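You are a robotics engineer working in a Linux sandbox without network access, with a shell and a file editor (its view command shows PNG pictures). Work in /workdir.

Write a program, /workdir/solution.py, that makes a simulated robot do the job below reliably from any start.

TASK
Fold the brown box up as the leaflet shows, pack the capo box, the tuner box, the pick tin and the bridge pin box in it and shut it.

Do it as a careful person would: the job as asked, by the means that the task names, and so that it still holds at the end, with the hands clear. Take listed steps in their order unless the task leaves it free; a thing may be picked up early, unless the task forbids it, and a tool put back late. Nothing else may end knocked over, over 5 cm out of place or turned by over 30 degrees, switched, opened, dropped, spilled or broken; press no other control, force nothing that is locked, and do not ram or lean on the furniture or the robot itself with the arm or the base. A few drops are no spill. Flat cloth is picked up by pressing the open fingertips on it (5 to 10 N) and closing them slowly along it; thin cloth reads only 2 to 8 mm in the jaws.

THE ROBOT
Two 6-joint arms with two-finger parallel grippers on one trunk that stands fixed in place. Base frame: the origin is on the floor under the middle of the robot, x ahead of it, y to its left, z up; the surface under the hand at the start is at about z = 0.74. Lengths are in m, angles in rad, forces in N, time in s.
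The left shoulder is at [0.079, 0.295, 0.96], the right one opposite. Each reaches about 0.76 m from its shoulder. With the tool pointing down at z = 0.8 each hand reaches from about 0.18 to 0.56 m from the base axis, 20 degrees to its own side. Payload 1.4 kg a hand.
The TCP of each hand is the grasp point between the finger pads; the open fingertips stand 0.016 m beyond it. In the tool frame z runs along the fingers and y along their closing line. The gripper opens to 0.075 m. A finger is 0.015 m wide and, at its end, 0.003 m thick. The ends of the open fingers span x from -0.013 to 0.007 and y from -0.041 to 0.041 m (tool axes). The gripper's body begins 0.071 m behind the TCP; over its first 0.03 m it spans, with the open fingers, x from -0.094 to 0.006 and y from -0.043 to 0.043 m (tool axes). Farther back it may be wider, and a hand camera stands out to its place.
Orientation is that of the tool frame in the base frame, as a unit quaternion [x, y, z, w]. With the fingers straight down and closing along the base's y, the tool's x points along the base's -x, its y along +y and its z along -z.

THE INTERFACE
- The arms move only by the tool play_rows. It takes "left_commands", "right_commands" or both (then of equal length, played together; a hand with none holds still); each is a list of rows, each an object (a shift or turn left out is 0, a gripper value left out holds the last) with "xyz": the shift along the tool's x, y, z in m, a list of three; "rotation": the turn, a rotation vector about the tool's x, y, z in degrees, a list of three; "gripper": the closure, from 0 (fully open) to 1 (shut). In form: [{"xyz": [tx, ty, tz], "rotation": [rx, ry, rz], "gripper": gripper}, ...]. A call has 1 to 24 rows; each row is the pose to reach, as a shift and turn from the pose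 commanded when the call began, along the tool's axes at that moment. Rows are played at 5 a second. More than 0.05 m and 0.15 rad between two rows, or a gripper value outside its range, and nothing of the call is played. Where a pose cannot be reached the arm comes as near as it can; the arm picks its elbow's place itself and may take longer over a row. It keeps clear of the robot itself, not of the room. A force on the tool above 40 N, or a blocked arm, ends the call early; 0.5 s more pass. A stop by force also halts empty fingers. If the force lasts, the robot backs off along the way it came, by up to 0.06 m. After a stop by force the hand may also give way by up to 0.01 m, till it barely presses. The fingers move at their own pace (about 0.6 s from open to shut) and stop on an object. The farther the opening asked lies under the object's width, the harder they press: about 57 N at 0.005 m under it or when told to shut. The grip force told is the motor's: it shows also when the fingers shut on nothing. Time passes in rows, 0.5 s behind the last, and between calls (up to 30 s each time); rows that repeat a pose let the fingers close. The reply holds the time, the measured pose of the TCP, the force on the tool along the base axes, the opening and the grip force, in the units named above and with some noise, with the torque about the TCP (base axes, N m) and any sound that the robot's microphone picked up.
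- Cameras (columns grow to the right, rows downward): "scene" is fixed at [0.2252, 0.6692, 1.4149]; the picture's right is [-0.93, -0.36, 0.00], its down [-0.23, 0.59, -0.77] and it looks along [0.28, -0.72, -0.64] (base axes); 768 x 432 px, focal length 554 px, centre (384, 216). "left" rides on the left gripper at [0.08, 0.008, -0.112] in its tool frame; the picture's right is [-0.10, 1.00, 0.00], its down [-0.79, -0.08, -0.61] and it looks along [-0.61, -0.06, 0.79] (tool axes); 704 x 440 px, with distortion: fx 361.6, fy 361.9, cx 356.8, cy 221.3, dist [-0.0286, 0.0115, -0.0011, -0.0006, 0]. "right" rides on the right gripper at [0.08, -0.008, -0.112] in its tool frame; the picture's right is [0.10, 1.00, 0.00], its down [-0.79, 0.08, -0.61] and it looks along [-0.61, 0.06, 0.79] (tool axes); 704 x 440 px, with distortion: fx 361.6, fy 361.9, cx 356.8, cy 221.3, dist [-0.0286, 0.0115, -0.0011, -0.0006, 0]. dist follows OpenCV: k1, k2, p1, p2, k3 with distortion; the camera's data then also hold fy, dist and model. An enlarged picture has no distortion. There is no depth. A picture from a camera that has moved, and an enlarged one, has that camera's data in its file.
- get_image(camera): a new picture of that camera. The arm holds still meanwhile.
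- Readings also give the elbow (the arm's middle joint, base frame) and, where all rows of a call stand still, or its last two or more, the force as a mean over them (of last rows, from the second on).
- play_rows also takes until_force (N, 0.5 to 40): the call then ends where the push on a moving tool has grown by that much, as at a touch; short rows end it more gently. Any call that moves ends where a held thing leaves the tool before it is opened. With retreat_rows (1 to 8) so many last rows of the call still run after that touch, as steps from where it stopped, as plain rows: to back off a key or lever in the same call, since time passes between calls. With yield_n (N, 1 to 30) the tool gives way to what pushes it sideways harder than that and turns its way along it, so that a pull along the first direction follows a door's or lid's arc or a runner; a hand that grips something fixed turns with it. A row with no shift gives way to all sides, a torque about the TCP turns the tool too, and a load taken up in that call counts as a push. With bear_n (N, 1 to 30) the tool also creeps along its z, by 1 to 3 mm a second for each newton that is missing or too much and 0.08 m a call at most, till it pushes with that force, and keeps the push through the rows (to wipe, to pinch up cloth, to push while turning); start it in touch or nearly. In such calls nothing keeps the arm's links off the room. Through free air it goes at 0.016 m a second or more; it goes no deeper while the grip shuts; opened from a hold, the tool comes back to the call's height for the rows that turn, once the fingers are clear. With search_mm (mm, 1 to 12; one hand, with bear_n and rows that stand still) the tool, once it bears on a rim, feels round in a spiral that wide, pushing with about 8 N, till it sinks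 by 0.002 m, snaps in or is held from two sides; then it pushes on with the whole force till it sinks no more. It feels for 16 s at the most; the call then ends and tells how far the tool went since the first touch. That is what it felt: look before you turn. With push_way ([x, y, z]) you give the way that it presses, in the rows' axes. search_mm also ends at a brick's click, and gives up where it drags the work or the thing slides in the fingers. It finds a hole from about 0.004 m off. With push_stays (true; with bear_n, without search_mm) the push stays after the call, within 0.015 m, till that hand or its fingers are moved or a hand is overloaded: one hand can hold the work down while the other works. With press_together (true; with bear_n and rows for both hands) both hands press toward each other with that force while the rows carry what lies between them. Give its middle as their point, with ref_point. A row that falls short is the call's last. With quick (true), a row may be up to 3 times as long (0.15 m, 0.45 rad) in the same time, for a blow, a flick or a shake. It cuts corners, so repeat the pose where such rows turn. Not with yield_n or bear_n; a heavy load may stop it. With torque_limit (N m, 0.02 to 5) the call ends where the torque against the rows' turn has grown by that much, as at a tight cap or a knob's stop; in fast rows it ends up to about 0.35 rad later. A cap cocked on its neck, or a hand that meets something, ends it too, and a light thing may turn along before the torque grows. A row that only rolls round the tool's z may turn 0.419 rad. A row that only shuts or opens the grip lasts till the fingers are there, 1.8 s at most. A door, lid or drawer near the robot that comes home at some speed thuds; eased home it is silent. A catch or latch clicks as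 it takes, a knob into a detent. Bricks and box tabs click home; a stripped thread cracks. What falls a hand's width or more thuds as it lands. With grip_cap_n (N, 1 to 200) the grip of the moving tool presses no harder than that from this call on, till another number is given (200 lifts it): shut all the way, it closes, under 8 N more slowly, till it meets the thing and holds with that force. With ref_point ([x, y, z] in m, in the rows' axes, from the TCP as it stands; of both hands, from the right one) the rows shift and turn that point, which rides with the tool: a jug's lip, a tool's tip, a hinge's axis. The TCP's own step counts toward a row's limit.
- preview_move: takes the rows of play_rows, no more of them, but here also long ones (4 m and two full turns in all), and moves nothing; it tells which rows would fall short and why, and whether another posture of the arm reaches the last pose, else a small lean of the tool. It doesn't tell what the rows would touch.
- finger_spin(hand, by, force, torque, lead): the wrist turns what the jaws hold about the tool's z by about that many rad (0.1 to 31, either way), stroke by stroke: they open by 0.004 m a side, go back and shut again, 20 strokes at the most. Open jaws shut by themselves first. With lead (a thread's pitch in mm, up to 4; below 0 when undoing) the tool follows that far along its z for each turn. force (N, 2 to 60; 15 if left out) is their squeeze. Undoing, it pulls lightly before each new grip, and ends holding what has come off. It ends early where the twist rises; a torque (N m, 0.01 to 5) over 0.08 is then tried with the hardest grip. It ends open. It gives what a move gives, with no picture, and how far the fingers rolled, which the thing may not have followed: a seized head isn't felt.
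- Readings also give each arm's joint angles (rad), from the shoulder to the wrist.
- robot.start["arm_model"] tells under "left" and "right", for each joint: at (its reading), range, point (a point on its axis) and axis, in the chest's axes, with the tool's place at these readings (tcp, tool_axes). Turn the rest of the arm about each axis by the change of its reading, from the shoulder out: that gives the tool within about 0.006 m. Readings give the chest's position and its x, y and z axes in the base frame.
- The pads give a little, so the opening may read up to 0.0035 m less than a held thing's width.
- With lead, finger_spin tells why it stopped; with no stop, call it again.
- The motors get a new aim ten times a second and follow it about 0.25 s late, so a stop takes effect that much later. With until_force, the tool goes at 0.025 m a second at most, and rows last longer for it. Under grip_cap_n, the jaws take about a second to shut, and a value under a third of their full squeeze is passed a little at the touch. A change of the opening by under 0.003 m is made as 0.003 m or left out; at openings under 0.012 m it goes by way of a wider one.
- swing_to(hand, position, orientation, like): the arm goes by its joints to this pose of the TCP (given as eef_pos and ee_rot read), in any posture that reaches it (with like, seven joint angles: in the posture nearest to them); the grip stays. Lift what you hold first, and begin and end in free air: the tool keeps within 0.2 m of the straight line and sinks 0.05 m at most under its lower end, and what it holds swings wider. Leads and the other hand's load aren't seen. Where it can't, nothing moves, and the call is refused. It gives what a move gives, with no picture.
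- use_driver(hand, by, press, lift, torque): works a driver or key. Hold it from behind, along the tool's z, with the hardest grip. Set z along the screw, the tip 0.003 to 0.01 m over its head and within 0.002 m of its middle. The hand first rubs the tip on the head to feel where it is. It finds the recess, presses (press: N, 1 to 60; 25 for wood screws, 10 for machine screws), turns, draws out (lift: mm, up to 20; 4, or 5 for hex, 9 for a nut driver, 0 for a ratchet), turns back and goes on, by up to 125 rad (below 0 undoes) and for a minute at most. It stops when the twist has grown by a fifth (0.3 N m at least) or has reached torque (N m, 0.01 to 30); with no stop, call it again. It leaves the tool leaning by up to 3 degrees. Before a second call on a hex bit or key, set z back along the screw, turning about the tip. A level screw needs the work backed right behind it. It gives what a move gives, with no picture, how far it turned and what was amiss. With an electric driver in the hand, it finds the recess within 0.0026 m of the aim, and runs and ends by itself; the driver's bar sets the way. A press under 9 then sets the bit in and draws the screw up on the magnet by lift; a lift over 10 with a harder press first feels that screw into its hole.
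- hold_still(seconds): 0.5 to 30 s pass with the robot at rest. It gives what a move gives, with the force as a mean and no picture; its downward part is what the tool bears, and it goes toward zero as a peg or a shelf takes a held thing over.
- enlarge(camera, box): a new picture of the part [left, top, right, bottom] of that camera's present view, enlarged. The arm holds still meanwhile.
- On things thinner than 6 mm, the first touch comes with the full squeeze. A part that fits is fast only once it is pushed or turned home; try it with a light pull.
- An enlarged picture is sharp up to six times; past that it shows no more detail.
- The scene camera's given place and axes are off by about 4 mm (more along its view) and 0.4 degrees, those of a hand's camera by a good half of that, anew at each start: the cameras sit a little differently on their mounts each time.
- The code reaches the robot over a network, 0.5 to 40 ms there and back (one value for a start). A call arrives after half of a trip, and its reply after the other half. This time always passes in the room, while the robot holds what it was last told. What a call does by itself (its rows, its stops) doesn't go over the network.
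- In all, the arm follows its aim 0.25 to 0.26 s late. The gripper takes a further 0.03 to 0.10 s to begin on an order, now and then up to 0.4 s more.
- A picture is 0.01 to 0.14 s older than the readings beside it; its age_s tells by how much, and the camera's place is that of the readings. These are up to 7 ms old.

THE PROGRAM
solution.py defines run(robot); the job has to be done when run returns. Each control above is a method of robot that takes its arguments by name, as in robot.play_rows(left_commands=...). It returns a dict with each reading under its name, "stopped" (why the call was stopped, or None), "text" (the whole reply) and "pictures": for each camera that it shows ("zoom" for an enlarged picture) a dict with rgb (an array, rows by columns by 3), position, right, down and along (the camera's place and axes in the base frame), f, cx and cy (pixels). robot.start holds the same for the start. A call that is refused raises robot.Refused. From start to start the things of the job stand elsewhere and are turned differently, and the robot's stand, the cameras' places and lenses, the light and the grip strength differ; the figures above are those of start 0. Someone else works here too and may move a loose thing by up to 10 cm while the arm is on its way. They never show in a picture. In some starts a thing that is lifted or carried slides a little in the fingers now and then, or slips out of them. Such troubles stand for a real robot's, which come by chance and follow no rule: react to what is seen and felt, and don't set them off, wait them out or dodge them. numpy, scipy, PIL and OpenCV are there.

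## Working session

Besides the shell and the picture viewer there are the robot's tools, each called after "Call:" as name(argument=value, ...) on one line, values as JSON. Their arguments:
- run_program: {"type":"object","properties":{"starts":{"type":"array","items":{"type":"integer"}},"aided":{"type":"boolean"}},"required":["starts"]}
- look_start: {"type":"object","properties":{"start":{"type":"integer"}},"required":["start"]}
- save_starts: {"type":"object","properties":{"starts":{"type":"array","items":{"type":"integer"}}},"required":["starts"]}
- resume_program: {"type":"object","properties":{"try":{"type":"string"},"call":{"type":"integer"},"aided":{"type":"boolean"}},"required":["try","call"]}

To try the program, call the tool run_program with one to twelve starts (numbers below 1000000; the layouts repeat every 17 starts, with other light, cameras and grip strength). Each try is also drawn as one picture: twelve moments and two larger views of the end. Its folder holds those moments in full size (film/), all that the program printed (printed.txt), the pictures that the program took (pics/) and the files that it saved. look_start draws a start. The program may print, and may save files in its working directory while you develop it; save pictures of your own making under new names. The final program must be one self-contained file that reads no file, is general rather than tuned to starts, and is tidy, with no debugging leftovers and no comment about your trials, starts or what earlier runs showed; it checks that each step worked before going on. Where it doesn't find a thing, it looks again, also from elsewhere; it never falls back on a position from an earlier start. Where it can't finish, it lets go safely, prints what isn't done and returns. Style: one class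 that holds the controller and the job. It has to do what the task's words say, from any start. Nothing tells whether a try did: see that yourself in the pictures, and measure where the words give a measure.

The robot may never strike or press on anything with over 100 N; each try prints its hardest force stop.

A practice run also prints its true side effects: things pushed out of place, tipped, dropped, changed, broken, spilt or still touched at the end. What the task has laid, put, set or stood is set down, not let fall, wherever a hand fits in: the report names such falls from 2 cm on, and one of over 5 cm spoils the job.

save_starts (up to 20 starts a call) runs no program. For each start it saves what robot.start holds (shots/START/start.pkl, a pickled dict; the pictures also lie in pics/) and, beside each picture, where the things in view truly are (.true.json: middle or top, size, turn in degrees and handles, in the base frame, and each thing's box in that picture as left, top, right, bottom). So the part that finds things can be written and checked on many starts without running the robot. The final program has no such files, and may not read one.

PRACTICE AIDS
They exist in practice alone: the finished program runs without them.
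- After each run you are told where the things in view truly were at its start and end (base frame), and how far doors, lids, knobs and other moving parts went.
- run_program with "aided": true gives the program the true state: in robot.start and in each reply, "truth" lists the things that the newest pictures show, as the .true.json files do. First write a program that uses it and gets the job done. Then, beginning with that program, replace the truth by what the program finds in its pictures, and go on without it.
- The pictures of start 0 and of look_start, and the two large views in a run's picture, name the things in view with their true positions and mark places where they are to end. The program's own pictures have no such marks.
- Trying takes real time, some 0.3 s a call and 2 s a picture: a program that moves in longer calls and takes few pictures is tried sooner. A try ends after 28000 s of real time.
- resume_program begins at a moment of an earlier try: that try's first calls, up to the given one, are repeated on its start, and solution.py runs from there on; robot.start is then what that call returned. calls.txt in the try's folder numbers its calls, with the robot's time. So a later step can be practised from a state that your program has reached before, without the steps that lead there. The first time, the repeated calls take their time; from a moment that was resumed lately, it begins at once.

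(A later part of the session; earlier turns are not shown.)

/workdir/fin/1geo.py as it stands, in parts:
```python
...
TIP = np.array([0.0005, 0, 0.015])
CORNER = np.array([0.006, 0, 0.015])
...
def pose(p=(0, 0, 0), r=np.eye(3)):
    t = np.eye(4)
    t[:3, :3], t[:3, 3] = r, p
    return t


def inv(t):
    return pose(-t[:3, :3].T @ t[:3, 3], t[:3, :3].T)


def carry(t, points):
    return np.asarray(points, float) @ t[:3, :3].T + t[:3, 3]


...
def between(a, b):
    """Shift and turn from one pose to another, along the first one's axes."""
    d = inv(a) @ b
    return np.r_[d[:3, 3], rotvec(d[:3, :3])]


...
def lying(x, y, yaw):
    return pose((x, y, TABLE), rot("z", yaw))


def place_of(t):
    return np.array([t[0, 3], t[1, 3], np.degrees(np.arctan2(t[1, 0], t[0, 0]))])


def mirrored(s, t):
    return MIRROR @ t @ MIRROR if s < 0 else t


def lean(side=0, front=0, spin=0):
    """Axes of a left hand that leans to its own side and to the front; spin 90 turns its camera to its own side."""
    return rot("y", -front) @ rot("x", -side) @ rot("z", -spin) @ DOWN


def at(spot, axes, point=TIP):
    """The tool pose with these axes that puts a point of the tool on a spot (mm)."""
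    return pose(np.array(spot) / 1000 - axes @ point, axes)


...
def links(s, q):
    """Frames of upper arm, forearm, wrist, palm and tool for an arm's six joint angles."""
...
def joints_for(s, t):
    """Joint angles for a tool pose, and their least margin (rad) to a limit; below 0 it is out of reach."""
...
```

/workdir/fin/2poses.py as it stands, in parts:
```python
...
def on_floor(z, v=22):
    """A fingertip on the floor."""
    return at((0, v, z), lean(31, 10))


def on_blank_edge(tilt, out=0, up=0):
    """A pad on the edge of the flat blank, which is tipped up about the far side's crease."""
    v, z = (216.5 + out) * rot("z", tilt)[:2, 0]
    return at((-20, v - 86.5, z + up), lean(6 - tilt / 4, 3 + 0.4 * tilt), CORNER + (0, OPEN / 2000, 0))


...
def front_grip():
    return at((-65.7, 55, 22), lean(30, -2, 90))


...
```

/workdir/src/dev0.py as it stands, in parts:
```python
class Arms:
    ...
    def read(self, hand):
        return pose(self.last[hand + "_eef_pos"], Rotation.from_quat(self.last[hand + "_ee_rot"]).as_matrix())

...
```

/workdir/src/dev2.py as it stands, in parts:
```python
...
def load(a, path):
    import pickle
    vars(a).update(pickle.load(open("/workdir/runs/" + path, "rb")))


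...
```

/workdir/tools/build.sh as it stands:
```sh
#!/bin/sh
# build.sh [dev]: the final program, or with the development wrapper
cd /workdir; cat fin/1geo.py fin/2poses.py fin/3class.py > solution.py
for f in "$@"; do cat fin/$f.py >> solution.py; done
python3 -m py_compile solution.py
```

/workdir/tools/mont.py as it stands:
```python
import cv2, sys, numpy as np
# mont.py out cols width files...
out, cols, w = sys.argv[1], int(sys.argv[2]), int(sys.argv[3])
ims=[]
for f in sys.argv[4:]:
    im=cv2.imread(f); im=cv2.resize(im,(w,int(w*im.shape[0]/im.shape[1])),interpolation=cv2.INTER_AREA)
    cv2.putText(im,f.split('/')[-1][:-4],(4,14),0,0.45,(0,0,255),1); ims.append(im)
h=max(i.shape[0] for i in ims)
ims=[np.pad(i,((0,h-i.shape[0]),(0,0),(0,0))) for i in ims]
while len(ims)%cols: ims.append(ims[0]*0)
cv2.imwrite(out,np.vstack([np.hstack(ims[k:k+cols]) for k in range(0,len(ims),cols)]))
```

Call:
run_program(starts=[0,8], aided=true)

```text
start 0: the program ran to its end; ended at 278 s after 129 calls; force stops 0; side effects: none; picture: runs/064_start0/film.png
truly, at the start (base frame, m): brown box middle [0.412, 0.05, 0.741], turned -84.0 degrees; capo box middle [0.492, 0.26, 0.749], turned -39.0 degrees; brown box inside top [0.414, 0.05, 0.743], turned -84.0 degrees; tuner box middle [0.325, -0.184, 0.749], turned -121.0 degrees; pick tin middle [0.646, 0.278, 0.748], turned -124.0 degrees; bridge pin box middle [0.654, -0.116, 0.748], turned 15.0 degrees; brown box left front ear middle [0.306, 0.148, 0.741], turned to -0.0 degrees (shut 90.0, open 0.0); brown box left side middle [0.4, 0.159, 0.741], turned to 0.0 degrees (shut 90.0, open 0.0); brown box left back ear middle [0.491, 0.169, 0.741], turned to 0.0 degrees (shut 90.0, open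 0.0); brown box front wall middle [0.321, 0.04, 0.741], turned to -0.0 degrees (shut 90.0, open 0.0); patch lead middle [0.353, -0.4, 0.743]; power lead middle [0.353, -0.488, 0.743]; brown box wall top middle [0.295, 0.037, 0.741], turned to -0.0 degrees (shut 90.0, open 0.0); brown box inner wall middle [0.27, 0.034, 0.741], turned to 0.0 degrees (shut 90.0, open 0.0); power lead middle [0.353, -0.312, 0.743]; brown box back wall middle [0.503, 0.06, 0.741], turned to -0.0 degrees (shut 90.0, open 0.0)
truly, at the end (base frame, m): brown box middle [0.412, 0.048, 0.741], turned -83.0 degrees; capo box middle [0.492, 0.26, 0.749], turned -39.0 degrees; brown box inside top [0.413, 0.049, 0.743], turned -83.0 degrees; tuner box middle [0.325, -0.184, 0.749], turned -121.0 degrees; pick tin middle [0.646, 0.278, 0.748], turned -124.0 degrees; bridge pin box middle [0.654, -0.116, 0.748], turned 15.0 degrees; brown box left side middle [0.401, 0.136, 0.764], turned to 85.2 degrees (shut 90.0, open 0.0); brown box left front ear middle [0.311, 0.142, 0.763], turned to -33.8 degrees (shut 90.0, open 0.0); brown box right front ear middle [0.33, -0.07, 0.747], turned to 0.9 degrees (shut 90.0, open 0.0); brown box right side middle [0.424, -0.059, 0.746], turned to 11.8 degrees (shut 90.0, open 0.0); brown box left back ear middle [0.486, 0.16, 0.763], turned to -33.9 degrees (shut 90.0, open 0.0); brown box front wall middle [0.32, 0.038, 0.742], turned to 0.5 degrees (shut 90.0, open 0.0); brown box wall top middle [0.295, 0.035, 0.742], turned to -0.0 degrees (shut 90.0, open 0.0); brown box right back ear middle [0.515, -0.049, 0.746], turned to 0.1 degrees (shut 90.0, open 0.0); brown box inner wall middle [0.269, 0.032, 0.742], turned to -0.0 degrees (shut 90.0, open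 0.0); brown box back wall middle [0.503, 0.059, 0.742], turned to 0.0 degrees (shut 90.0, open 0.0)
truly, parts that move: brown box left front ear turns from 90 (shut) to 0 (open) degrees: -0 at the start, -56.1 to -0 on the way, -33.8 at the end; brown box left side turns from 90 (shut) to 0 (open) degrees: 0 at the start, 0 to 154.9 on the way, 85.2 at the end; brown box left back ear turns from 90 (shut) to 0 (open) degrees: 0 at the start, -56.1 to 0 on the way, -33.9 at the end; brown box front wall turns from 90 (shut) to 0 (open) degrees: -0 at the start, -0 to 2.5 on the way, 0.5 at the end; brown box wall top turns from 90 (shut) to 0 (open) degrees: -0 at the start, -0 to -0 on the way, -0 at the end; brown box inner wall turns from 90 (shut) to 0 (open) degrees: 0 at the start, 0 to 0 on the way, -0 at the end; brown box back wall turns from 90 (shut) to 0 (open) degrees: -0 at the start, -0 to 4.9 on the way, 0 at the end; brown box right side turns from 90 (shut) to 0 (open) degrees: 0 at the start, 0 to 21.8 on the way, 11.8 at the end
== the calibration ()
calibrated t=59 cpu 9.4 box [407.6  54.9   7.2]
   left [-0.5 -1.6  0.3  1.7  1.7 -1.3] [-0.3 -0.8  0.9] [ 0.15 -0.19 -0.11] [ 0.8 -5.3 -6.4]
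   right [ 1.3 -1.5 -0.3 -0.1  2.2 -2.6] [ 0.2  0.2 -2.1] [0.01 0.11 0.04] [-1.   5.2 -6.5]
look[37] t=63 cpu 1.5 box 406 55 7.3 off -6 5 1 
== placing the blank ()
look[43] t=75 cpu 1.3 box 406 54 7.0 off -6 4 1 top=7(-0) inner=-5(-0)
== placing the blank ()
look[49] t=88 cpu 1.5 box 406 55 7.1 off -6 6 1 top=8(-0) inner=-8(-0)
== placing the blank ()
look[55] t=100 cpu 1.3 box 406 54 7.0 off -6 5 1 top=9(-0) inner=-9(-0)
== the left side (1,)
look[76] t=151 cpu 1.3 box 405 53 7.5 off -7 5 0 top=6(-0) inner=-6(-0) Lside=88 Rside=10 Lfear=-32 Lbear=-34
== the right side (-1,)
look[86] t=176 cpu 1.7 box 405 53 7.4 off -7 5 0 top=6(-0) inner=-5(-0) Lside=88(85) Rside=10 Lfear=-32 Lbear=-34
== the right side (-1,)
look[96] t=202 cpu 1.5 box 405 53 7.4 off -7 5 0 top=3(-0) Lside=88(85) Rside=10 Lfear=-32 Lbear=-34
== the right side (-1,)
look[106] t=227 cpu 1.6 box 405 54 7.5 off -7 6 0 Lside=88(85) Rside=10 Lfear=-32 Lbear=-34
== the right side (-1,)
look[116] t=253 cpu 1.3 box 405 54 7.5 off -7 6 1 Lside=88 Rside=10 Lfear=-32 Lbear=-34
== the right side (-1,)
look[126] t=278 cpu 1.4 box 405 54 7.4 off -7 6 0 top=-3(-0) Lside=88 Rside=10 Lfear=-32 Lbear=-34
Gave up: the right side failed again and again. Not done: the right side, the right ears, the left ears, creasing the ends, the front wall, the tabs, the lid, the left wing, the right wing, the tuck, packing the capo box, packing the tuner box, packing the pick tin, packing the bridge pin box, shutting the lid
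end c129 t=278 box 412 48 z741 yaw 7 tilt 0 Lside=85 Lfear=-34 Rside=12 Lbear=-34

start 8: the program ran to its end; ended at 123 s after 82 calls; force stops 0; side effects: spares box right side is still touched; picture: runs/064_start8/film.png
truly, at the start (base frame, m): brown box middle [0.301, 0.048, 0.741], turned -100.0 degrees; capo box middle [0.296, 0.251, 0.749], turned 150.0 degrees; brown box inside top [0.302, 0.048, 0.743], turned -100.0 degrees; tuner box middle [0.324, -0.208, 0.749], turned -77.0 degrees; pick tin middle [0.354, 0.349, 0.748], turned 167.0 degrees; bridge pin box middle [0.409, -0.165, 0.748], turned 94.0 degrees; brown box right side middle [0.281, -0.059, 0.741], turned to 0.0 degrees (shut 90.0, open 0.0); brown box right front ear middle [0.189, -0.042, 0.741], turned to -0.0 degrees (shut 90.0, open 0.0); brown box right back ear middle [0.371, -0.075, 0.741], turned to 0.0 degrees (shut 90.0, open 0.0); brown box front wall middle [0.211, 0.065, 0.741], turned to -0.0 degrees (shut 90.0, open 0.0); brown box wall top middle [0.185, 0.069, 0.741], turned to -0.0 degrees (shut 90.0, open 0.0); brown box back wall middle [0.391, 0.032, 0.741], turned to -0.0 degrees (shut 90.0, open 0.0); brown box left side middle [0.32, 0.156, 0.741], turned to 0.0 degrees (shut 90.0, open 0.0); brown box inner wall middle [0.16, 0.074, 0.741], turned to -0.0 degrees (shut 90.0, open 0.0); brown box left back ear middle [0.41, 0.139, 0.741], turned to 0.0 degrees (shut 90.0, open 0.0); brown box right lid wing middle [0.461, -0.081, 0.741], turned to 0.0 degrees (shut 90.0, open 0.0)
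truly, at the end (base frame, m): brown box middle [0.301, 0.048, 0.741], turned -100.0 degrees; capo box middle [0.296, 0.251, 0.749], turned 150.0 degrees; brown box inside top [0.302, 0.048, 0.743], turned -100.0 degrees; tuner box middle [0.324, -0.208, 0.749], turned -77.0 degrees; pick tin middle [0.354, 0.349, 0.748], turned 167.0 degrees; bridge pin box middle [0.409, -0.165, 0.748], turned 94.0 degrees; brown box right side middle [0.281, -0.059, 0.741], turned to -0.0 degrees (shut 90.0, open 0.0); brown box right front ear middle [0.189, -0.042, 0.742], turned to 0.1 degrees (shut 90.0, open 0.0); brown box right back ear middle [0.371, -0.075, 0.742], turned to 0.1 degrees (shut 90.0, open 0.0); brown box front wall middle [0.211, 0.065, 0.742], turned to 0.0 degrees (shut 90.0, open 0.0); brown box wall top middle [0.185, 0.069, 0.742], turned to -0.0 degrees (shut 90.0, open 0.0); brown box back wall middle [0.391, 0.032, 0.741], turned to 0.0 degrees (shut 90.0, open 0.0); brown box inner wall middle [0.16, 0.074, 0.742], turned to -0.0 degrees (shut 90.0, open 0.0); brown box right lid wing middle [0.461, -0.081, 0.742], turned to 0.0 degrees (shut 90.0, open 0.0); brown box left side middle [0.32, 0.156, 0.742], turned to -0.0 degrees (shut 90.0, open 0.0); brown box lid middle [0.476, 0.016, 0.742], turned to -0.0 degrees (shut 90.0, open 0.0)
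truly, parts that move: brown box right side turns from 90 (shut) to 0 (open) degrees: 0 at the start, 0 to 0 on the way, -0 at the end; brown box right front ear turns from 90 (shut) to 0 (open) degrees: -0 at the start, -0 to 0.1 on the way, 0.1 at the end; brown box right back ear turns from 90 (shut) to 0 (open) degrees: 0 at the start, 0 to 0.1 on the way, 0.1 at the end; brown box front wall turns from 90 (shut) to 0 (open) degrees: -0 at the start, -0 to -0 on the way, 0 at the end; brown box wall top turns from 90 (shut) to 0 (open) degrees: -0 at the start, -0 to -0 on the way, -0 at the end; brown box back wall turns from 90 (shut) to 0 (open) degrees: -0 at the start, -0 to -0 on the way, 0 at the end; brown box left side turns from 90 (shut) to 0 (open) degrees: 0 at the start, 0 to 0 on the way, -0 at the end; brown box inner wall turns from 90 (shut) to 0 (open) degrees: -0 at the start, -0 to -0 on the way, -0 at the end
== the calibration ()
calibrated t=60 cpu 9.3 box [297.4  53.   -9.7]
   left [-0.6 -2.   0.5  1.5  1.3 -4.2] [ 2.1 -0.5  0.8] [0.24 0.23 0.1 ] [ 0.8 -5.4 -7.4]
   right [-0.3 -2.1  1.8 -1.6 -0.5  3.1] [-1.9  0.5  3.4] [-0.02 -0.12  0.03] [-0.6  5.3 -2.5]
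look[37] t=63 cpu 1.2 box 296 53 -9.5 off -5 5 0 front=20(-0) Rbear=3(0)
== placing the blank ()
   >> call 42 t=68.6 right hand out of reach, approached as far as the arm can: row 3 (row 3: the arm would meet the robot's body; short by 0.013 m and 0.0 rad)
Trouble with placing the blank: a pose was out of reach
look[47] t=77 cpu 1.4 box 296 53 -9.6 off -5 5 0 Rbear=4(0)
== placing the blank ()
   >> call 52 t=82.9 right hand out of reach, approached as far as the arm can: row 3 (row 3: the arm would meet the robot's body; short by 0.011 m and 0.0 rad)
Trouble with placing the blank: a pose was out of reach
look[57] t=92 cpu 1.3 box 296 53 -9.6 off -5 5 0 front=20(-0) Rbear=4(0)
== placing the blank ()
   >> call 62 t=97.1 right hand out of reach, approached as far as the arm can: row 3 (row 3: the arm would meet the robot's body; short by 0.011 m and 0.0 rad)
Trouble with placing the blank: a pose was out of reach
look[67] t=106 cpu 1.4 box 297 53 -9.6 off -4 5 0 front=18(-0) Rbear=3(0)
== the left side (1,)
   >> call 78 t=118.2 right hand out of reach, approached as far as the arm can: row 13 (row 13: the arm would meet the robot's body; short by 0.007 m and 0.017 rad)
Trouble with the left side: a pose was out of reach
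   >> call 82 t=123.1 right hand out of reach, approached as far as the arm can: row 1 (row 1: the arm would meet the robot's body; short by 0.018 m and 0.017 rad)
Gave up: a pose was out of reach. Not done: the left side, the right side, the right ears, the left ears, creasing the ends, the front wall, the tabs, the lid, the left wing, the right wing, the tuck, packing the capo box, packing the tuner box, packing the pick tin, packing the bridge pin box, shutting the lid
end c82 t=123 box 301 48 z741 yaw -10 tilt 0
```

```bash
cd /workdir; cat > tmp/c.py <<'E'
import sys,pickle,glob
sys.path.insert(0,'/workdir')
import numpy as np
exec(open('fin/1geo.py').read()+open('fin/2poses.py').read())
np.set_printoptions(suppress=True,linewidth=200)
k=pickle.load(open(sorted(glob.glob('runs/064_start0/state_37*'))[0],'rb'))
CAL0 = {1: [[0.01275, -0.02509, 0.00631, 0.02494, 0.02654, -0.01897], [-5e-05, -0.00113, 0.00199, 0.00314, -0.00107, -0.00063], [0.00971, -0.0019, -0.00374, 0.0, -0.0, -0.0]], -1: [[0.00687, -0.02951, 0.00623, -0.00826, 0.03288, -0.04183], [0.00081, -0.00036, -0.00152, 0.00329, -0.00371, -0.00402], [0.00022, 0.00516, -0.00303, -0.0, -0.0, 0.0]]}
B=lying(0.412,0.05,6.3)
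print(place_of(k['box']))
for s in (1,-1):
    for t in (on_floor(3),at((-20, 102, 3), lean(33, 0, 90), CORNER),at((0,120,5),lean(52,12)),on_blank_edge(0),front_grip()):
        q=joints_for(s,k['box']@mirrored(s,t))[0]; e=k['errors'][s]; c=np.array(CAL0[s])
        a=inv(k['box'])@pose(e[12:])@links(s,q+e[:6])[-1]; b=inv(B)@pose(c[2,:3])@links(s,q+c[0])[-1]
        print(s,((carry(a,TIP)-carry(b,TIP))*1000).round(1), np.degrees(between(a,b)[3:]).round(1))
E
python3 tmp/c.py; ls runs/064_start0/pics | head -30; cat runs/064_start0/calls.txt | sed -n 36,90p | tr '\n' ';'
```

```text
[0.40761576 0.0549339  7.20007091]
1 [ 1.  -0.1 -2.1] [0.3 0.2 0.1]
1 [ 0.5 -0.3 -2. ] [ 0.2 -0.2  0.1]
1 [ 0.4 -0.3 -2.4] [0.3 0.2 0. ]
1 [ 0.3 -0.  -1.7] [0.2 0.  0.1]
1 [ 0.9 -0.6 -2. ] [ 0.2 -0.2  0.1]
-1 [ 0.2  0.7 -3. ] [-0.3  0.2  0.2]
-1 [ 0.4  0.7 -2.7] [-0.2 -0.3  0.2]
-1 [ 0.3  0.3 -3.6] [-0.3  0.1  0.2]
-1 [-0.2  0.4 -2.5] [-0.3  0.2  0.2]
-1 [ 0.4  1.1 -2.6] [-0.2 -0.3  0.2]
000_left.json
000_left.png
000_right.json
000_right.png
000_scene.json
000_scene.png
003_scene.json
003_scene.png
005_left.json
005_left.png
008_left.json
008_left.png
010_left.json
010_left.png
013_left.json
013_left.png
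015_left.json
015_left.png
018_left.json
018_left.png
020_left.json
020_left.png
022_left.json
022_left.png
026_right.json
026_right.png
029_right.json
029_right.png
031_right.json
031_right.png
36 55.2 s get_image;37 59.4 s play_rows;38 63.0 s play_rows;39 63.0 s get_image;40 63.1 s get_image;41 67.6 s play_rows;42 69.7 s play_rows;43 72.7 s play_rows;44 75.4 s play_rows;45 75.4 s get_image;46 75.5 s get_image;47 79.8 s play_rows;48 82.0 s play_rows;49 84.9 s play_rows;50 87.5 s play_rows;51 87.5 s get_image;52 87.6 s get_image;53 92.1 s play_rows;54 94.4 s play_rows;55 97.3 s play_rows;56 99.9 s play_rows;57 99.9 s get_image;58 100.0 s get_image;59 104.3 s play_rows;60 105.9 s play_rows;61 106.6 s play_rows;62 107.3 s play_rows;63 108.2 s play_rows;64 108.9 s play_rows;65 109.6 s play_rows;66 113.0 s play_rows;67 114.3 s play_rows;68 119.4 s play_rows;69 121.4 s play_rows;70 124.3 s play_rows;71 129.7 s play_rows;72 134.6 s play_rows;73 139.9 s play_rows;74 141.1 s play_rows;75 144.8 s play_rows;76 147.9 s play_rows;77 151.1 s play_rows;78 151.1 s get_image;79 151.2 s get_image;80 155.6 s play_rows;81 156.7 s play_rows;82 159.8 s play_rows;83 165.2 s play_rows;84 166.3 s play_rows;85 170.1 s play_rows;86 173.2 s play_rows;87 176.4 s play_rows;88 176.4 s get_image;89 176.5 s get_image;90 181.2 s play_rows;
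```

View /workdir/runs/064_start0/film.png

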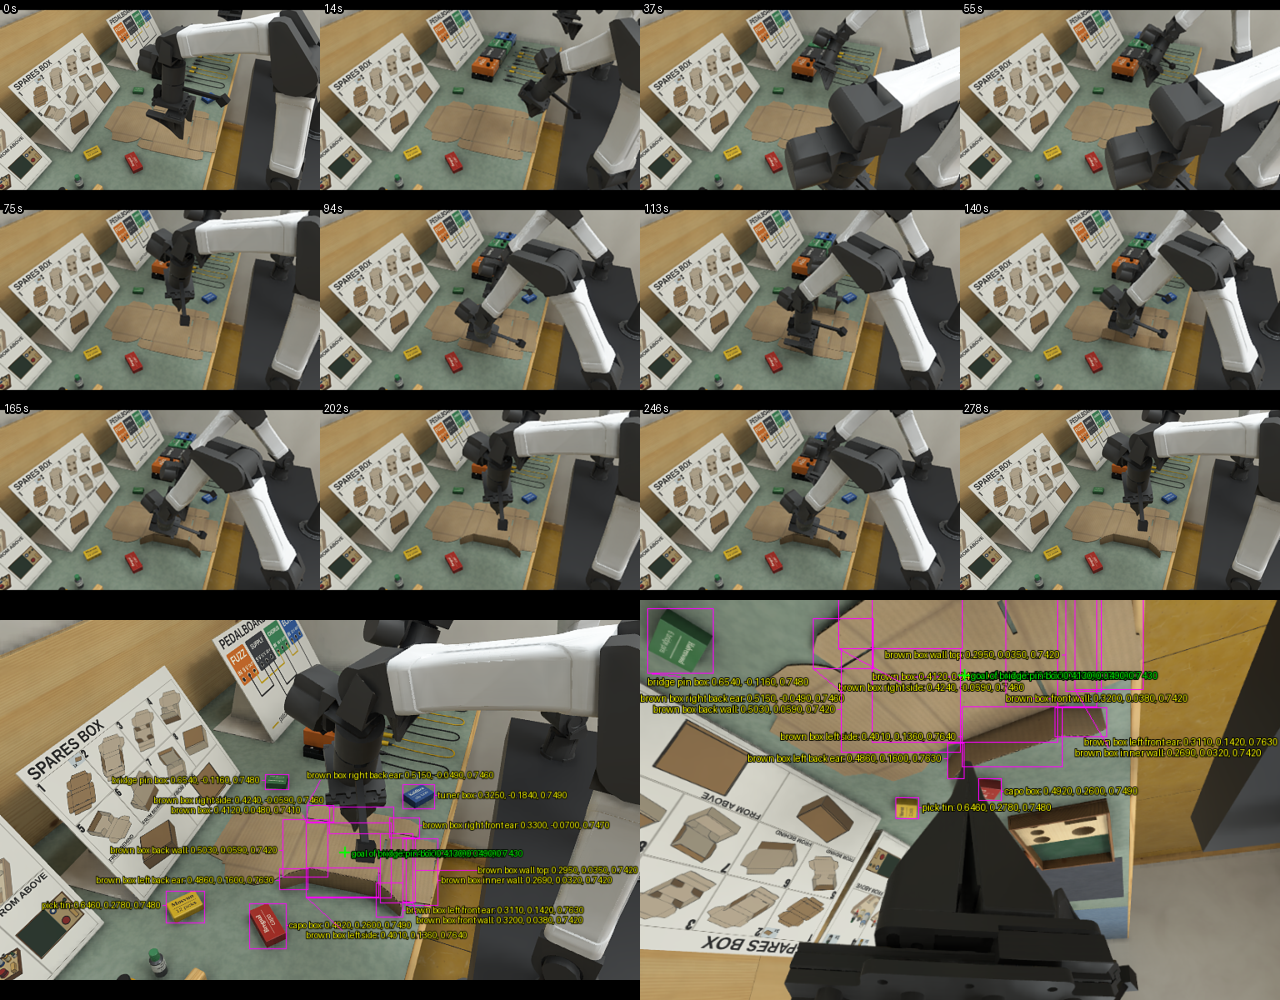

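```bash
cd /workdir; cat > fin/opts.py <<'E'
STOP, STOP_AT, TRACE, SNAP, WATCH, PATCH = ("the right side",), 2, ("placing", "the left side", "the right side"), False, ("side",), "packer.tries['placing the blank']=2"
E
sh tools/build.sh 9dev
```

```text
(no output)
```

Call:
resume_program(try="064_start0", call=37, aided=true)

```text
start 0: the program ran to its end; ended at 152 s after 40 calls; force stops 0; side effects: none; picture: runs/065_start0/film.png
truly, at the start (base frame, m): brown box middle [0.412, 0.05, 0.741], turned -84.0 degrees; capo box middle [0.492, 0.26, 0.749], turned -39.0 degrees; brown box inside top [0.414, 0.05, 0.743], turned -84.0 degrees; tuner box middle [0.325, -0.184, 0.749], turned -121.0 degrees; pick tin middle [0.646, 0.278, 0.748], turned -124.0 degrees; bridge pin box middle [0.654, -0.116, 0.748], turned 15.0 degrees; brown box left front ear middle [0.306, 0.148, 0.741], turned to -0.0 degrees (shut 90.0, open 0.0); brown box left side middle [0.4, 0.159, 0.741], turned to 0.0 degrees (shut 90.0, open 0.0); brown box left back ear middle [0.491, 0.169, 0.741], turned to 0.0 degrees (shut 90.0, open 0.0); brown box front wall middle [0.321, 0.04, 0.741], turned to -0.0 degrees (shut 90.0, open 0.0); patch lead middle [0.353, -0.4, 0.743]; power lead middle [0.353, -0.488, 0.743]; brown box wall top middle [0.295, 0.037, 0.741], turned to -0.0 degrees (shut 90.0, open 0.0); brown box inner wall middle [0.27, 0.034, 0.741], turned to 0.0 degrees (shut 90.0, open 0.0); power lead middle [0.353, -0.312, 0.743]; brown box back wall middle [0.503, 0.06, 0.741], turned to -0.0 degrees (shut 90.0, open 0.0)
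truly, at the end (base frame, m): brown box middle [0.412, 0.049, 0.741], turned -83.0 degrees; capo box middle [0.492, 0.26, 0.749], turned -39.0 degrees; brown box inside top [0.413, 0.049, 0.743], turned -83.0 degrees; tuner box middle [0.325, -0.184, 0.749], turned -121.0 degrees; pick tin middle [0.646, 0.278, 0.748], turned -124.0 degrees; bridge pin box middle [0.654, -0.116, 0.748], turned 15.0 degrees; brown box left side middle [0.401, 0.137, 0.764], turned to 85.4 degrees (shut 90.0, open 0.0); brown box left front ear middle [0.311, 0.142, 0.763], turned to -33.9 degrees (shut 90.0, open 0.0); brown box right front ear middle [0.331, -0.07, 0.748], turned to 0.6 degrees (shut 90.0, open 0.0); brown box right side middle [0.425, -0.059, 0.747], turned to 14.7 degrees (shut 90.0, open 0.0); brown box left back ear middle [0.486, 0.161, 0.763], turned to -34.0 degrees (shut 90.0, open 0.0); brown box front wall middle [0.321, 0.038, 0.742], turned to 0.6 degrees (shut 90.0, open 0.0); brown box wall top middle [0.295, 0.035, 0.742], turned to -0.0 degrees (shut 90.0, open 0.0); brown box right back ear middle [0.515, -0.048, 0.747], turned to 0.2 degrees (shut 90.0, open 0.0); brown box inner wall middle [0.27, 0.032, 0.742], turned to -0.0 degrees (shut 90.0, open 0.0); brown box back wall middle [0.503, 0.06, 0.741], turned to 0.0 degrees (shut 90.0, open 0.0)
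truly, parts that move: brown box left front ear turns from 90 (shut) to 0 (open) degrees: -0 at the start, -59.9 to -0 on the way, -33.9 at the end; brown box left side turns from 90 (shut) to 0 (open) degrees: 0 at the start, 0 to 156 on the way, 85.4 at the end; brown box left back ear turns from 90 (shut) to 0 (open) degrees: 0 at the start, -59.8 to 0 on the way, -34 at the end; brown box front wall turns from 90 (shut) to 0 (open) degrees: -0 at the start, -0 to 2.2 on the way, 0.6 at the end; brown box wall top turns from 90 (shut) to 0 (open) degrees: -0 at the start, -0 to -0 on the way, -0 at the end; brown box inner wall turns from 90 (shut) to 0 (open) degrees: 0 at the start, 0 to 0 on the way, -0 at the end; brown box back wall turns from 90 (shut) to 0 (open) degrees: -0 at the start, -0 to 4.9 on the way, 0 at the end; brown box right side turns from 90 (shut) to 0 (open) degrees: 0 at the start, 0 to 21.8 on the way, 14.7 at the end
-5.  4.] gap 74.9 | r tip [-24. 103.   0.] err [-4.  6. -6.] gap 74.9
  tip_blank:874 c57 t=96 box 412 49 z749 yaw 7 tilt 5 Rside=5
         l tip [-15. 104.  80.] err [-0. -1. -0.] gap 74.9 | r tip [-24. 103.   0.] err [-4.  6. -6.] gap 74.9
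  fold_side:884 c58 t=99 box 412 49 z749 yaw 7 tilt 5 Rside=5
         l tip [ -5. 113.  18.] err [-3.  5. -2.] gap 24.2 | r tip [-24. 103.   0.] err [-4.  6. -6.] gap 74.9
  fold_side:885 c60 t=110 box 412 49 z741 yaw 7 tilt 0 Lside=14 Rside=12
         l tip [ -4. 114.  10.] err [ -2.   6. -10.] gap 24.2 | r tip [-4. 27. -3.] err [-4.  5. -7.] gap 0.0
  fold_side:891 c62 t=116 box 412 49 z741 yaw 7 tilt 0 Lside=156 Rside=12
         l tip [-3. 47. 15.] err [-3. -4. -4.] gap 13.0 | r tip [-3. 28. -3.] err [-3.  6. -7.] gap 0.0
  fold_side:892 c63 t=120 box 412 49 z741 yaw 7 tilt 0 Lside=85 Rside=12
         l tip [  0. 100.  65.] err [ 1. -0. -2.] gap 13.3 | r tip [-4. 28. -3.] err [-4.  6. -7.] gap 0.0
  fold_side:893 c64 t=123 box 412 49 z741 yaw 7 tilt 0 Lside=85 Rside=12
         l tip [ -2. 100.  93.] err [-1. -0. -4.] gap 13.3 | r tip [ 4. 37. 74.] err [ 4. -3. -1.] gap 0.0
look[64] t=126 cpu 1.5 box 406 54 7.6 off -6 5 1 Lside=88 Rside=10 Lfear=-33 Lbear=-34
== the right side (-1,)
  travel:714 c68 t=131 box 412 49 z741 yaw 7 tilt 0 Lside=85 Rside=12
         l tip [ 2. 25. 82.] err [2. 3. 2.] gap 0.0 | r tip [ -3. 142.  91.] err [-1. -0.  1.] gap 24.2
  fold_side:888 c69 t=132 box 412 49 z741 yaw 7 tilt 0 Rside=12 Lside=85
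         l tip [-5. 27. 12.] err [-5.  5. -1.] gap 0.0 | r tip [ -6. 129.  22.] err [-3. -1. -0.] gap 24.2
  fold_side:889 c70 t=135 box 412 49 z741 yaw 7 tilt 0 Rside=6 Lside=85
         l tip [-2. 29. -2.] err [-2.  7. -6.] gap 0.0 | r tip [  1. 121.  15.] err [ 3.  9. -0.] gap 24.2
  fold_side:891 c72 t=141 box 412 49 z741 yaw 7 tilt 0 Lside=85 Rside=15
         l tip [-2. 29. -2.] err [-2.  7. -6.] gap 0.0 | r tip [-24.  47.   2.] err [-24.  -5. -17.] gap 12.5
  fold_side:892 c73 t=145 box 412 49 z741 yaw 7 tilt 0 Lside=85 Rside=15
         l tip [-2. 29. -2.] err [-2.  7. -6.] gap 0.0 | r tip [ 2. 99. 64.] err [ 3. -1. -3.] gap 12.7
  fold_side:893 c74 t=148 box 412 49 z741 yaw 7 tilt 0 Lside=85 Rside=15
         l tip [ 1. 39. 75.] err [ 1. -1.  0.] gap 0.0 | r tip [ -2. 101.  91.] err [-1.  0. -5.] gap 12.7
look[74] t=152 cpu 1.6 box 406 54 7.6 off -6 5 1 Lside=88(85) Rside=13 Lfear=-32 Lbear=-34
stop before the right side
end c77 t=152 box 412 49 z741 yaw 7 tilt 0 Lside=85 Rside=15
```

```bash
cd /workdir; head -32 runs/065_start0/printed.txt; grep -n "def tip_blank" -A32 src/ops.py | head -80; grep -n "def fold_side" -A30 src/ops.py | head -60; grep -n "^def " src/ops.py
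```

```text
look[37] t=63 cpu 1.2 box 406 54 7.1 off -6 4 1 top=6(-0) inner=-3(0)
== placing the blank ()
  travel:714 c41 t=67 box 412 50 z741 yaw 6 tilt 0 
         l tip [-0. 63. 71.] err [-0.  3.  1.] gap 0.0 | r tip [ 0. 62. 71.] err [0. 2. 1.] gap 0.0
  slide_blank:853 c42 t=69 box 412 50 z741 yaw 6 tilt 0 
         l tip [-6. 66.  1.] err [-6.  6. -2.] gap 0.0 | r tip [-6. 64. -0.] err [-6.  4. -3.] gap 0.0
  slide_blank:855 c43 t=72 box 412 50 z741 yaw 6 tilt 0 
         l tip [ 2. 63. 57.] err [ 2.  3. -3.] gap 0.0 | r tip [-3. 55. 60.] err [-3. -5. -0.] gap 0.0
look[43] t=75 cpu 1.2 box 406 55 7.1 off -6 5 1 top=5(-0) inner=-5(-0)
== the left side (1,)
  travel:714 c47 t=79 box 412 50 z741 yaw 6 tilt 0 
         l tip [-14. 101.  78.] err [1. 0. 3.] gap 74.9 | r tip [-21.  96.  75.] err [-1. -1.  2.] gap 74.9
  tip_blank:869 c48 t=81 box 412 50 z741 yaw 6 tilt 0 
         l tip [-17. 102.  22.] err [-2.  2.  3.] gap 74.9 | r tip [-19.  97.  19.] err [ 1. -0.  1.] gap 74.9
  tip_blank:871 c54 t=88 box 412 50 z742 yaw 6 tilt 0 
         l tip [-15.  97.   6.] err [-0. -0.  2.] gap 74.9 | r tip [-25. 102.   0.] err [-5.  5. -6.] gap 74.9
  tip_blank:872 c55 t=89 box 412 50 z741 yaw 6 tilt 0 
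         l tip [-18.  91.   2.] err [-4. -1. -2.] gap 74.9 | r tip [-24. 102.   0.] err [-4.  5. -6.] gap 74.9
  tip_blank:873 c56 t=94 box 413 43 z774 yaw 7 tilt 22 Rside=22 Lside=4
         l tip [-19.  73.  83.] err [-4. -5.  4.] gap 74.9 | r tip [-24. 103.   0.] err [-4.  6. -6.] gap 74.9
  tip_blank:874 c57 t=96 box 412 49 z749 yaw 7 tilt 5 Rside=5
         l tip [-15. 104.  80.] err [-0. -1. -0.] gap 74.9 | r tip [-24. 103.   0.] err [-4.  6. -6.] gap 74.9
  fold_side:884 c58 t=99 box 412 49 z749 yaw 7 tilt 5 Rside=5
         l tip [ -5. 113.  18.] err [-3.  5. -2.] gap 24.2 | r tip [-24. 103.   0.] err [-4.  6. -6.] gap 74.9
  fold_side:885 c60 t=110 box 412 49 z741 yaw 7 tilt 0 Lside=14 Rside=12
         l tip [ -4. 114.  10.] err [ -2.   6. -10.] gap 24.2 | r tip [-4. 27. -3.] err [-4.  5. -7.] gap 0.0
  fold_side:891 c62 t=116 box 412 49 z741 yaw 7 tilt 0 Lside=156 Rside=12
         l tip [-3. 47. 15.] err [-3. -4. -4.] gap 13.0 | r tip [-3. 28. -3.] err [-3.  6. -7.] gap 0.0
  fold_side:892 c63 t=120 box 412 49 z741 yaw 7 tilt 0 Lside=85 Rside=12
         l tip [  0. 100.  65.] err [ 1. -0. -2.] gap 13.3 | r tip [-4. 28. -3.] err [-4.  6. -7.] gap 0.0
  fold_side:893 c64 t=123 box 412 49 z741 yaw 7 tilt 0 Lside=85 Rside=12
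         l tip [ -2. 100.  93.] err [-1. -0. -4.] gap 13.3 | r tip [ 4. 37. 74.] err [ 4. -3. -1.] gap 0.0
5:def seesaw(a, s=1, top=45, u=-20):
26:def hold_floor(a, s, z, u=0, v=10):
31:def normal(name, angles):
35:def side_up(a, s, tops, first=False):
59:def ear_on(a, s, name, x, F=0, side=86, clear=0.0, up=0):
66:def tap(a, s, x, F=0, clear=0, up=0):
71:def ears(a, s):
83:def wall_grip(u, front, side=84, high=22):
88:def pitched(deg, slide=0):
94:def back_off(t, d):
98:def panel_grip(f, t, i, v=46):
103:def arched(p, b):
108:def holding(a, s, side=89, p=0, b=0, push=(0, 0, 0)):
112:def crease_ends(a, s):
133:def profile(f, t, i, h, c):
139:def jaws(a, s, point, tilt, gap, push, v=42):
145:def raising(a, s, f, F, clear=0):
155:def rolling(a, s, f, t, i, tilt, loose, push, c=30, clear=0):
164:def heard(a, me):
168:def roll_over(a, s):
181:def front_grip(v=55, side=30):
185:def take_front(a, s, v=55, side=30, F=8):
192:def wing_grip(b, l, w, spot=(188, 104), side=42, off=0):
196:def lid_up(a, s, front=18):
215:def wing_in(a, s, b=45, l=45, gap=0.008):
231:def tuck_grip(b, l, k, v=48, side=62):
235:def tuck_in(a, s):
244:def lid_grip(b=45, l=45, spot=(221, 57), side=38):
248:def wing_off(a, s):
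252:def over(name, ang, t, gap, finger):
260:def straddle(b, l, side=57, h=36, gap=0.075):
268:def on_tuck(l, k, clear=0, b=90):
272:def shut(a, s):
```

```bash
cd /workdir; sed -n 1,58p src/ops.py; grep -l "Rside\|rs=" runs/0[3-6]*/printed.txt | head -20; 
```

```text
EDGE = np.array([0.006, 0, 0.015])


def seesaw(a, s=1, top=45, u=-20):
    me, other = HAND[s], HAND[-s]
    hold = lambda z: a.P(-s, at((u, 102, z), lean(33, 0, 90), EDGE))
    pad = EDGE + (0, 0.0375, 0)
    def arc(ang, N=4.5, out=0, up=0):
        c, n, T = np.cos(np.radians(ang)), np.sin(np.radians(ang)), min(ang / 20, 1) * 1.8
        N = N and N + 4.5 * min(ang / 15, 1)
        return dict(pose=a.P(s, at((u, -86.5 + (216.5 + out) * c, (216.5 + out) * n + up), lean(6 - 0.25 * ang, 3 + 0.4 * ang), pad)), push=a.F(s, (0, -N * c - T * n, -N * n + T * c)) * (N > 0))
    a.swing(other, hold(60))
    a.swing(me, arc(0, 0, 8, 50)["pose"])
    a.move(**{other: hold(15), me: arc(0, 0, 7, 15)}, rest=1)
    a.move(**{other: [hold(3), dict(push=(0, 0, -22))], me: [arc(0, 0, 4), dict(push=(0, 0, -4))]}, step=0.006)
    a.move(**{me: dict(pose=arc(0)["pose"], push=a.F(s, (0, -4.5, -4)))}, step=0.002, rest=1)
    a.move(**{me: [arc(x) for x in (0.5, 2, 5, 9, *range(13, top + 1, 4))]})
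    a.state("seesaw top"); a.tell(me)
    a.move(**{me: [arc(x) for x in (top - 6, top - 12, top - 18, top - 24)]})
    a.state("seesaw back")
    a.move(**{me: [arc(top - 26, 0), arc(top - 26, 0, 25)]})
    a.state("seesaw")


def hold_floor(a, s, z, u=0, v=10):
    return dict(pose=a.P(s, at((u, v, z + 1), lean(31, 10, 0))), gap=0)



def normal(name, angles):
    return folded(name, angles)[:3, 2]


def side_up(a, s, tops, first=False):
    me, other = HAND[s], HAND[-s]
    def on(x, F=0):
        R, g = lean(np.interp(x, (15, 90, 140, 160), (52, 35, 30, 22)), 12), np.interp(x, (30, 70), (0.024, 0.013))
        t = against("side", {"side": x}, (0, 118), R, g, 1)
        t[2, 3] += max(0, 0.006 - carry(t, TIP + (0, g / 2, 0))[2])
        return dict(pose=a.P(s, t), push=a.F(s, F * normal("side", {"side": x})), gap=g)
    R, tip = lean(52, 12), TIP + (0, 0.013, 0)
    if first:
        a.move(**{me: [dict(pose=a.P(s, at((0, 150, 50), R, tip)), gap=0.024), a.P(s, at((0, 140, 12), R, tip)), a.P(s, at((0, 116, 10), R, tip))]}, turn=0.14)
        a.move(**{other: [dict(push=(0, 0, 0)), pose((0, 0, 0.05)) @ a.goal[other], hold_floor(a, -s, 55, v=22), hold_floor(a, -s, 3, v=22), dict(push=(0, 0, -20))]})
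        a.state("held"); a.sync()
    else:
        a.move(**{other: [hold_floor(a, -s, 70, v=22), hold_floor(a, -s, 12, v=22)], me: [dict(pose=a.P(s, at((0, 150, 70), R, tip)), gap=0.024), a.P(s, at((0, 138, 12), R, tip))]}, turn=0.14, step=0.025)
        a.move(**{other: [hold_floor(a, -s, 3, v=22), dict(push=(0, 0, -20))], me: [a.P(s, at((0, 135, 5), R, tip)), a.P(s, at((0, 120, 5), R, tip))]}, step=0.006)
        a.state("under")
    a.move(**{me: [on(x, 5) for x in range(34, 91, 8)] + [on(x, np.interp(x, (90, 130, 142), (5, 7, 11))) for x in np.linspace(98, 142, 5)]}, rest=1)
    a.state("top"); a.tell(me)
    for x, F in tops:
        a.move(**{me: [on(x, F)]}, rest=1); a.state("top %d" % x); a.tell(me)
    a.move(**{me: [on(x, max(0, x - 90) / 10) for x in (130, 115, 100, 88)] + [pose(a.F(s, (0, 0.015, 0.03))) @ on(85)["pose"]]})
    a.state("off")


runs/030_start0/printed.txt
runs/033_start0/printed.txt
runs/034_start0/printed.txt
runs/035_start0/printed.txt
runs/036_start0/printed.txt
runs/037_start0/printed.txt
runs/038_start0/printed.txt
runs/039_start0/printed.txt
runs/040_start0/printed.txt
runs/041_start0/printed.txt
runs/042_start0/printed.txt
runs/043_start0/printed.txt
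runs/044_start0/printed.txt
runs/045_start0/printed.txt
runs/046_start0/printed.txt
runs/047_start0/printed.txt
runs/048_start0/printed.txt
runs/049_start0/printed.txt
runs/050_start0/printed.txt
runs/051_start0/printed.txt
```

```bash
cd /workdir; grep -h "seesaw" runs/0[3-6]*/printed.txt | cut -c1-160| head -40; grep -l "seesaw" runs/*/printed.txt; f=$(grep -l "seesaw" runs/*/printed.txt | tail -1); head -30 $f | cut -c1-200
```

```text
seesaw top t=12 box [0.414, 0.028, 0.799] -83.0 tilt 42 bw=12 fw=3 ls=11 rs=41
seesaw back t=14 box [0.413, 0.043, 0.773] -84.0 tilt 22 bw=5 fw=3 ls=4 rs=22
seesaw t=16 box [0.413, 0.049, 0.751] -84.0 tilt 6 fw=2 ls=1 rs=6
runs/023_start0/printed.txt
runs/024_start0/printed.txt
runs/025_start0/printed.txt
runs/027_start0/printed.txt
runs/028_start0/printed.txt
runs/035_start0/printed.txt
seesaw top t=12 box [0.414, 0.028, 0.799] -83.0 tilt 42 bw=12 fw=3 ls=11 rs=41
 l tip [-16.3  28.8 148.1] err [-2.6 -0.5 -3.8] lag [ 1.9  1.9 -1.5 -5.9 -5.4  3.7] F [-2.7, 9.8, 3.8]
seesaw back t=14 box [0.413, 0.043, 0.773] -84.0 tilt 22 bw=5 fw=3 ls=4 rs=22
seesaw t=16 box [0.413, 0.049, 0.751] -84.0 tilt 6 fw=2 ls=1 rs=6
held t=29 box [0.412, 0.049, 0.741] -84.0 tilt 0 fw=1 ls=17 rs=12
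top t=34 box [0.412, 0.049, 0.741] -84.0 tilt 0 lbe=-7 lfe=-7 ls=138 rs=13
 l tip [-3.7 56.2 25.3] err [-2.9 -0.5 -1. ] lag [ 1.5  2.2  0.1 -0.4 -0.4  0.7] F [-2.2, 5.9, 8.4]
top 150 t=35 box [0.412, 0.049, 0.741] -84.0 tilt 0 lbe=-18 lfe=-18 ls=143 rs=13
 l tip [-3.5 53.8 22.6] err [-2.8  0.1  0.1] lag [ 2.   3.6  1.  -0.3  0.3  0.8] F [-1.2, 6.5, 12.6]
top 156 t=36 box [0.412, 0.049, 0.741] -84.0 tilt 0 lbe=-35 lfe=-35 ls=149 rs=13
 l tip [-3.9 52.  18.7] err [-3.3  0.2 -0.7] lag [2.1 5.  2.1 0.3 1.1 0.6] F [-1.1, 8.1, 19.7]
off t=40 box [0.412, 0.049, 0.741] -84.0 tilt 0 lbe=-22 lfe=-22 ls=84 rs=13
under t=49 box [0.412, 0.049, 0.741] -84.0 tilt 0 lbe=-22 lfe=-22 ls=84 rs=18
top t=53 box [0.412, 0.049, 0.741] -84.0 tilt 0 lbe=-22 lfe=-22 ls=84 rbe=-7 rfe=-8 rs=139
 r tip [ -2.4 -56.6  26. ] err [-1.6  0.  -0.3] lag [ 2.   2.7  0.5 -0.8  0.   1. ] F [-2.3, -7.4, 9.4]
top 150 t=54 box [0.412, 0.049, 0.741] -84.0 tilt 0 lbe=-22 lfe=-22 ls=84 rbe=-21 rfe=-21 rs=144
 r tip [ -2.2 -54.   23. ] err [-1.5 -0.3  0.5] lag [ 2.3  4.3  1.5 -0.8  0.4  0.8] F [-1.7, -8.3, 14.8]
top 156 t=56 box [0.412, 0.049, 0.741] -84.0 tilt 0 lbe=-22 lfe=-22 ls=84 rbe=-44 rfe=-44 rs=152
 r tip [ -2.5 -52.6  18.3] err [-1.8 -0.8 -1.1] lag [ 2.4  6.1  2.5 -0.   1.3  0.8] F [-1.0, -7.4, 19.4]
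top 162 t=57 box [0.412, 0.049, 0.741] -84.0 tilt 0 lbe=-22 lfe=-22 ls=84 rbe=-78 rfe=-78 rs=161
 r tip [ -2.3 -51.3  12.6] err [-1.7 -0.9 -3.8] lag [2.2 7.5 3.6 1.6 3.2 0.3] F [0.0, -8.5, 24.8]
top 168 t=58 box [0.412, 0.049, 0.741] -84.0 tilt 0 lbe=-22 lfe=-22 ls=84 rbe=-79 rfe=-79 rs=161
 r tip [ -6.4 -54.3   5.9] err [-5.9 -5.  -7.5] lag [ 1.6  8.7  4.2  3.   5.7 -0.8] F [1.1, -5.9, 29.3]
off t=63 box [0.412, 0.049, 0.741] -84.0 tilt 0 lbe=-22 lfe=-22 ls=84 rbe=-42 rfe=-42 rs=93
saved a at t=62.9
```

```bash
cd /workdir; python3 tools/mont.py tmp/m.png 2 640 $(ls runs/064_start8/pics/*.png | sed -n 21,24p); ls runs/064_start8/pics/*.png | sed -n 21,24p
```

```text
runs/064_start8/pics/048_left.png
runs/064_start8/pics/049_right.png
runs/064_start8/pics/060_left.png
runs/064_start8/pics/061_right.png
```

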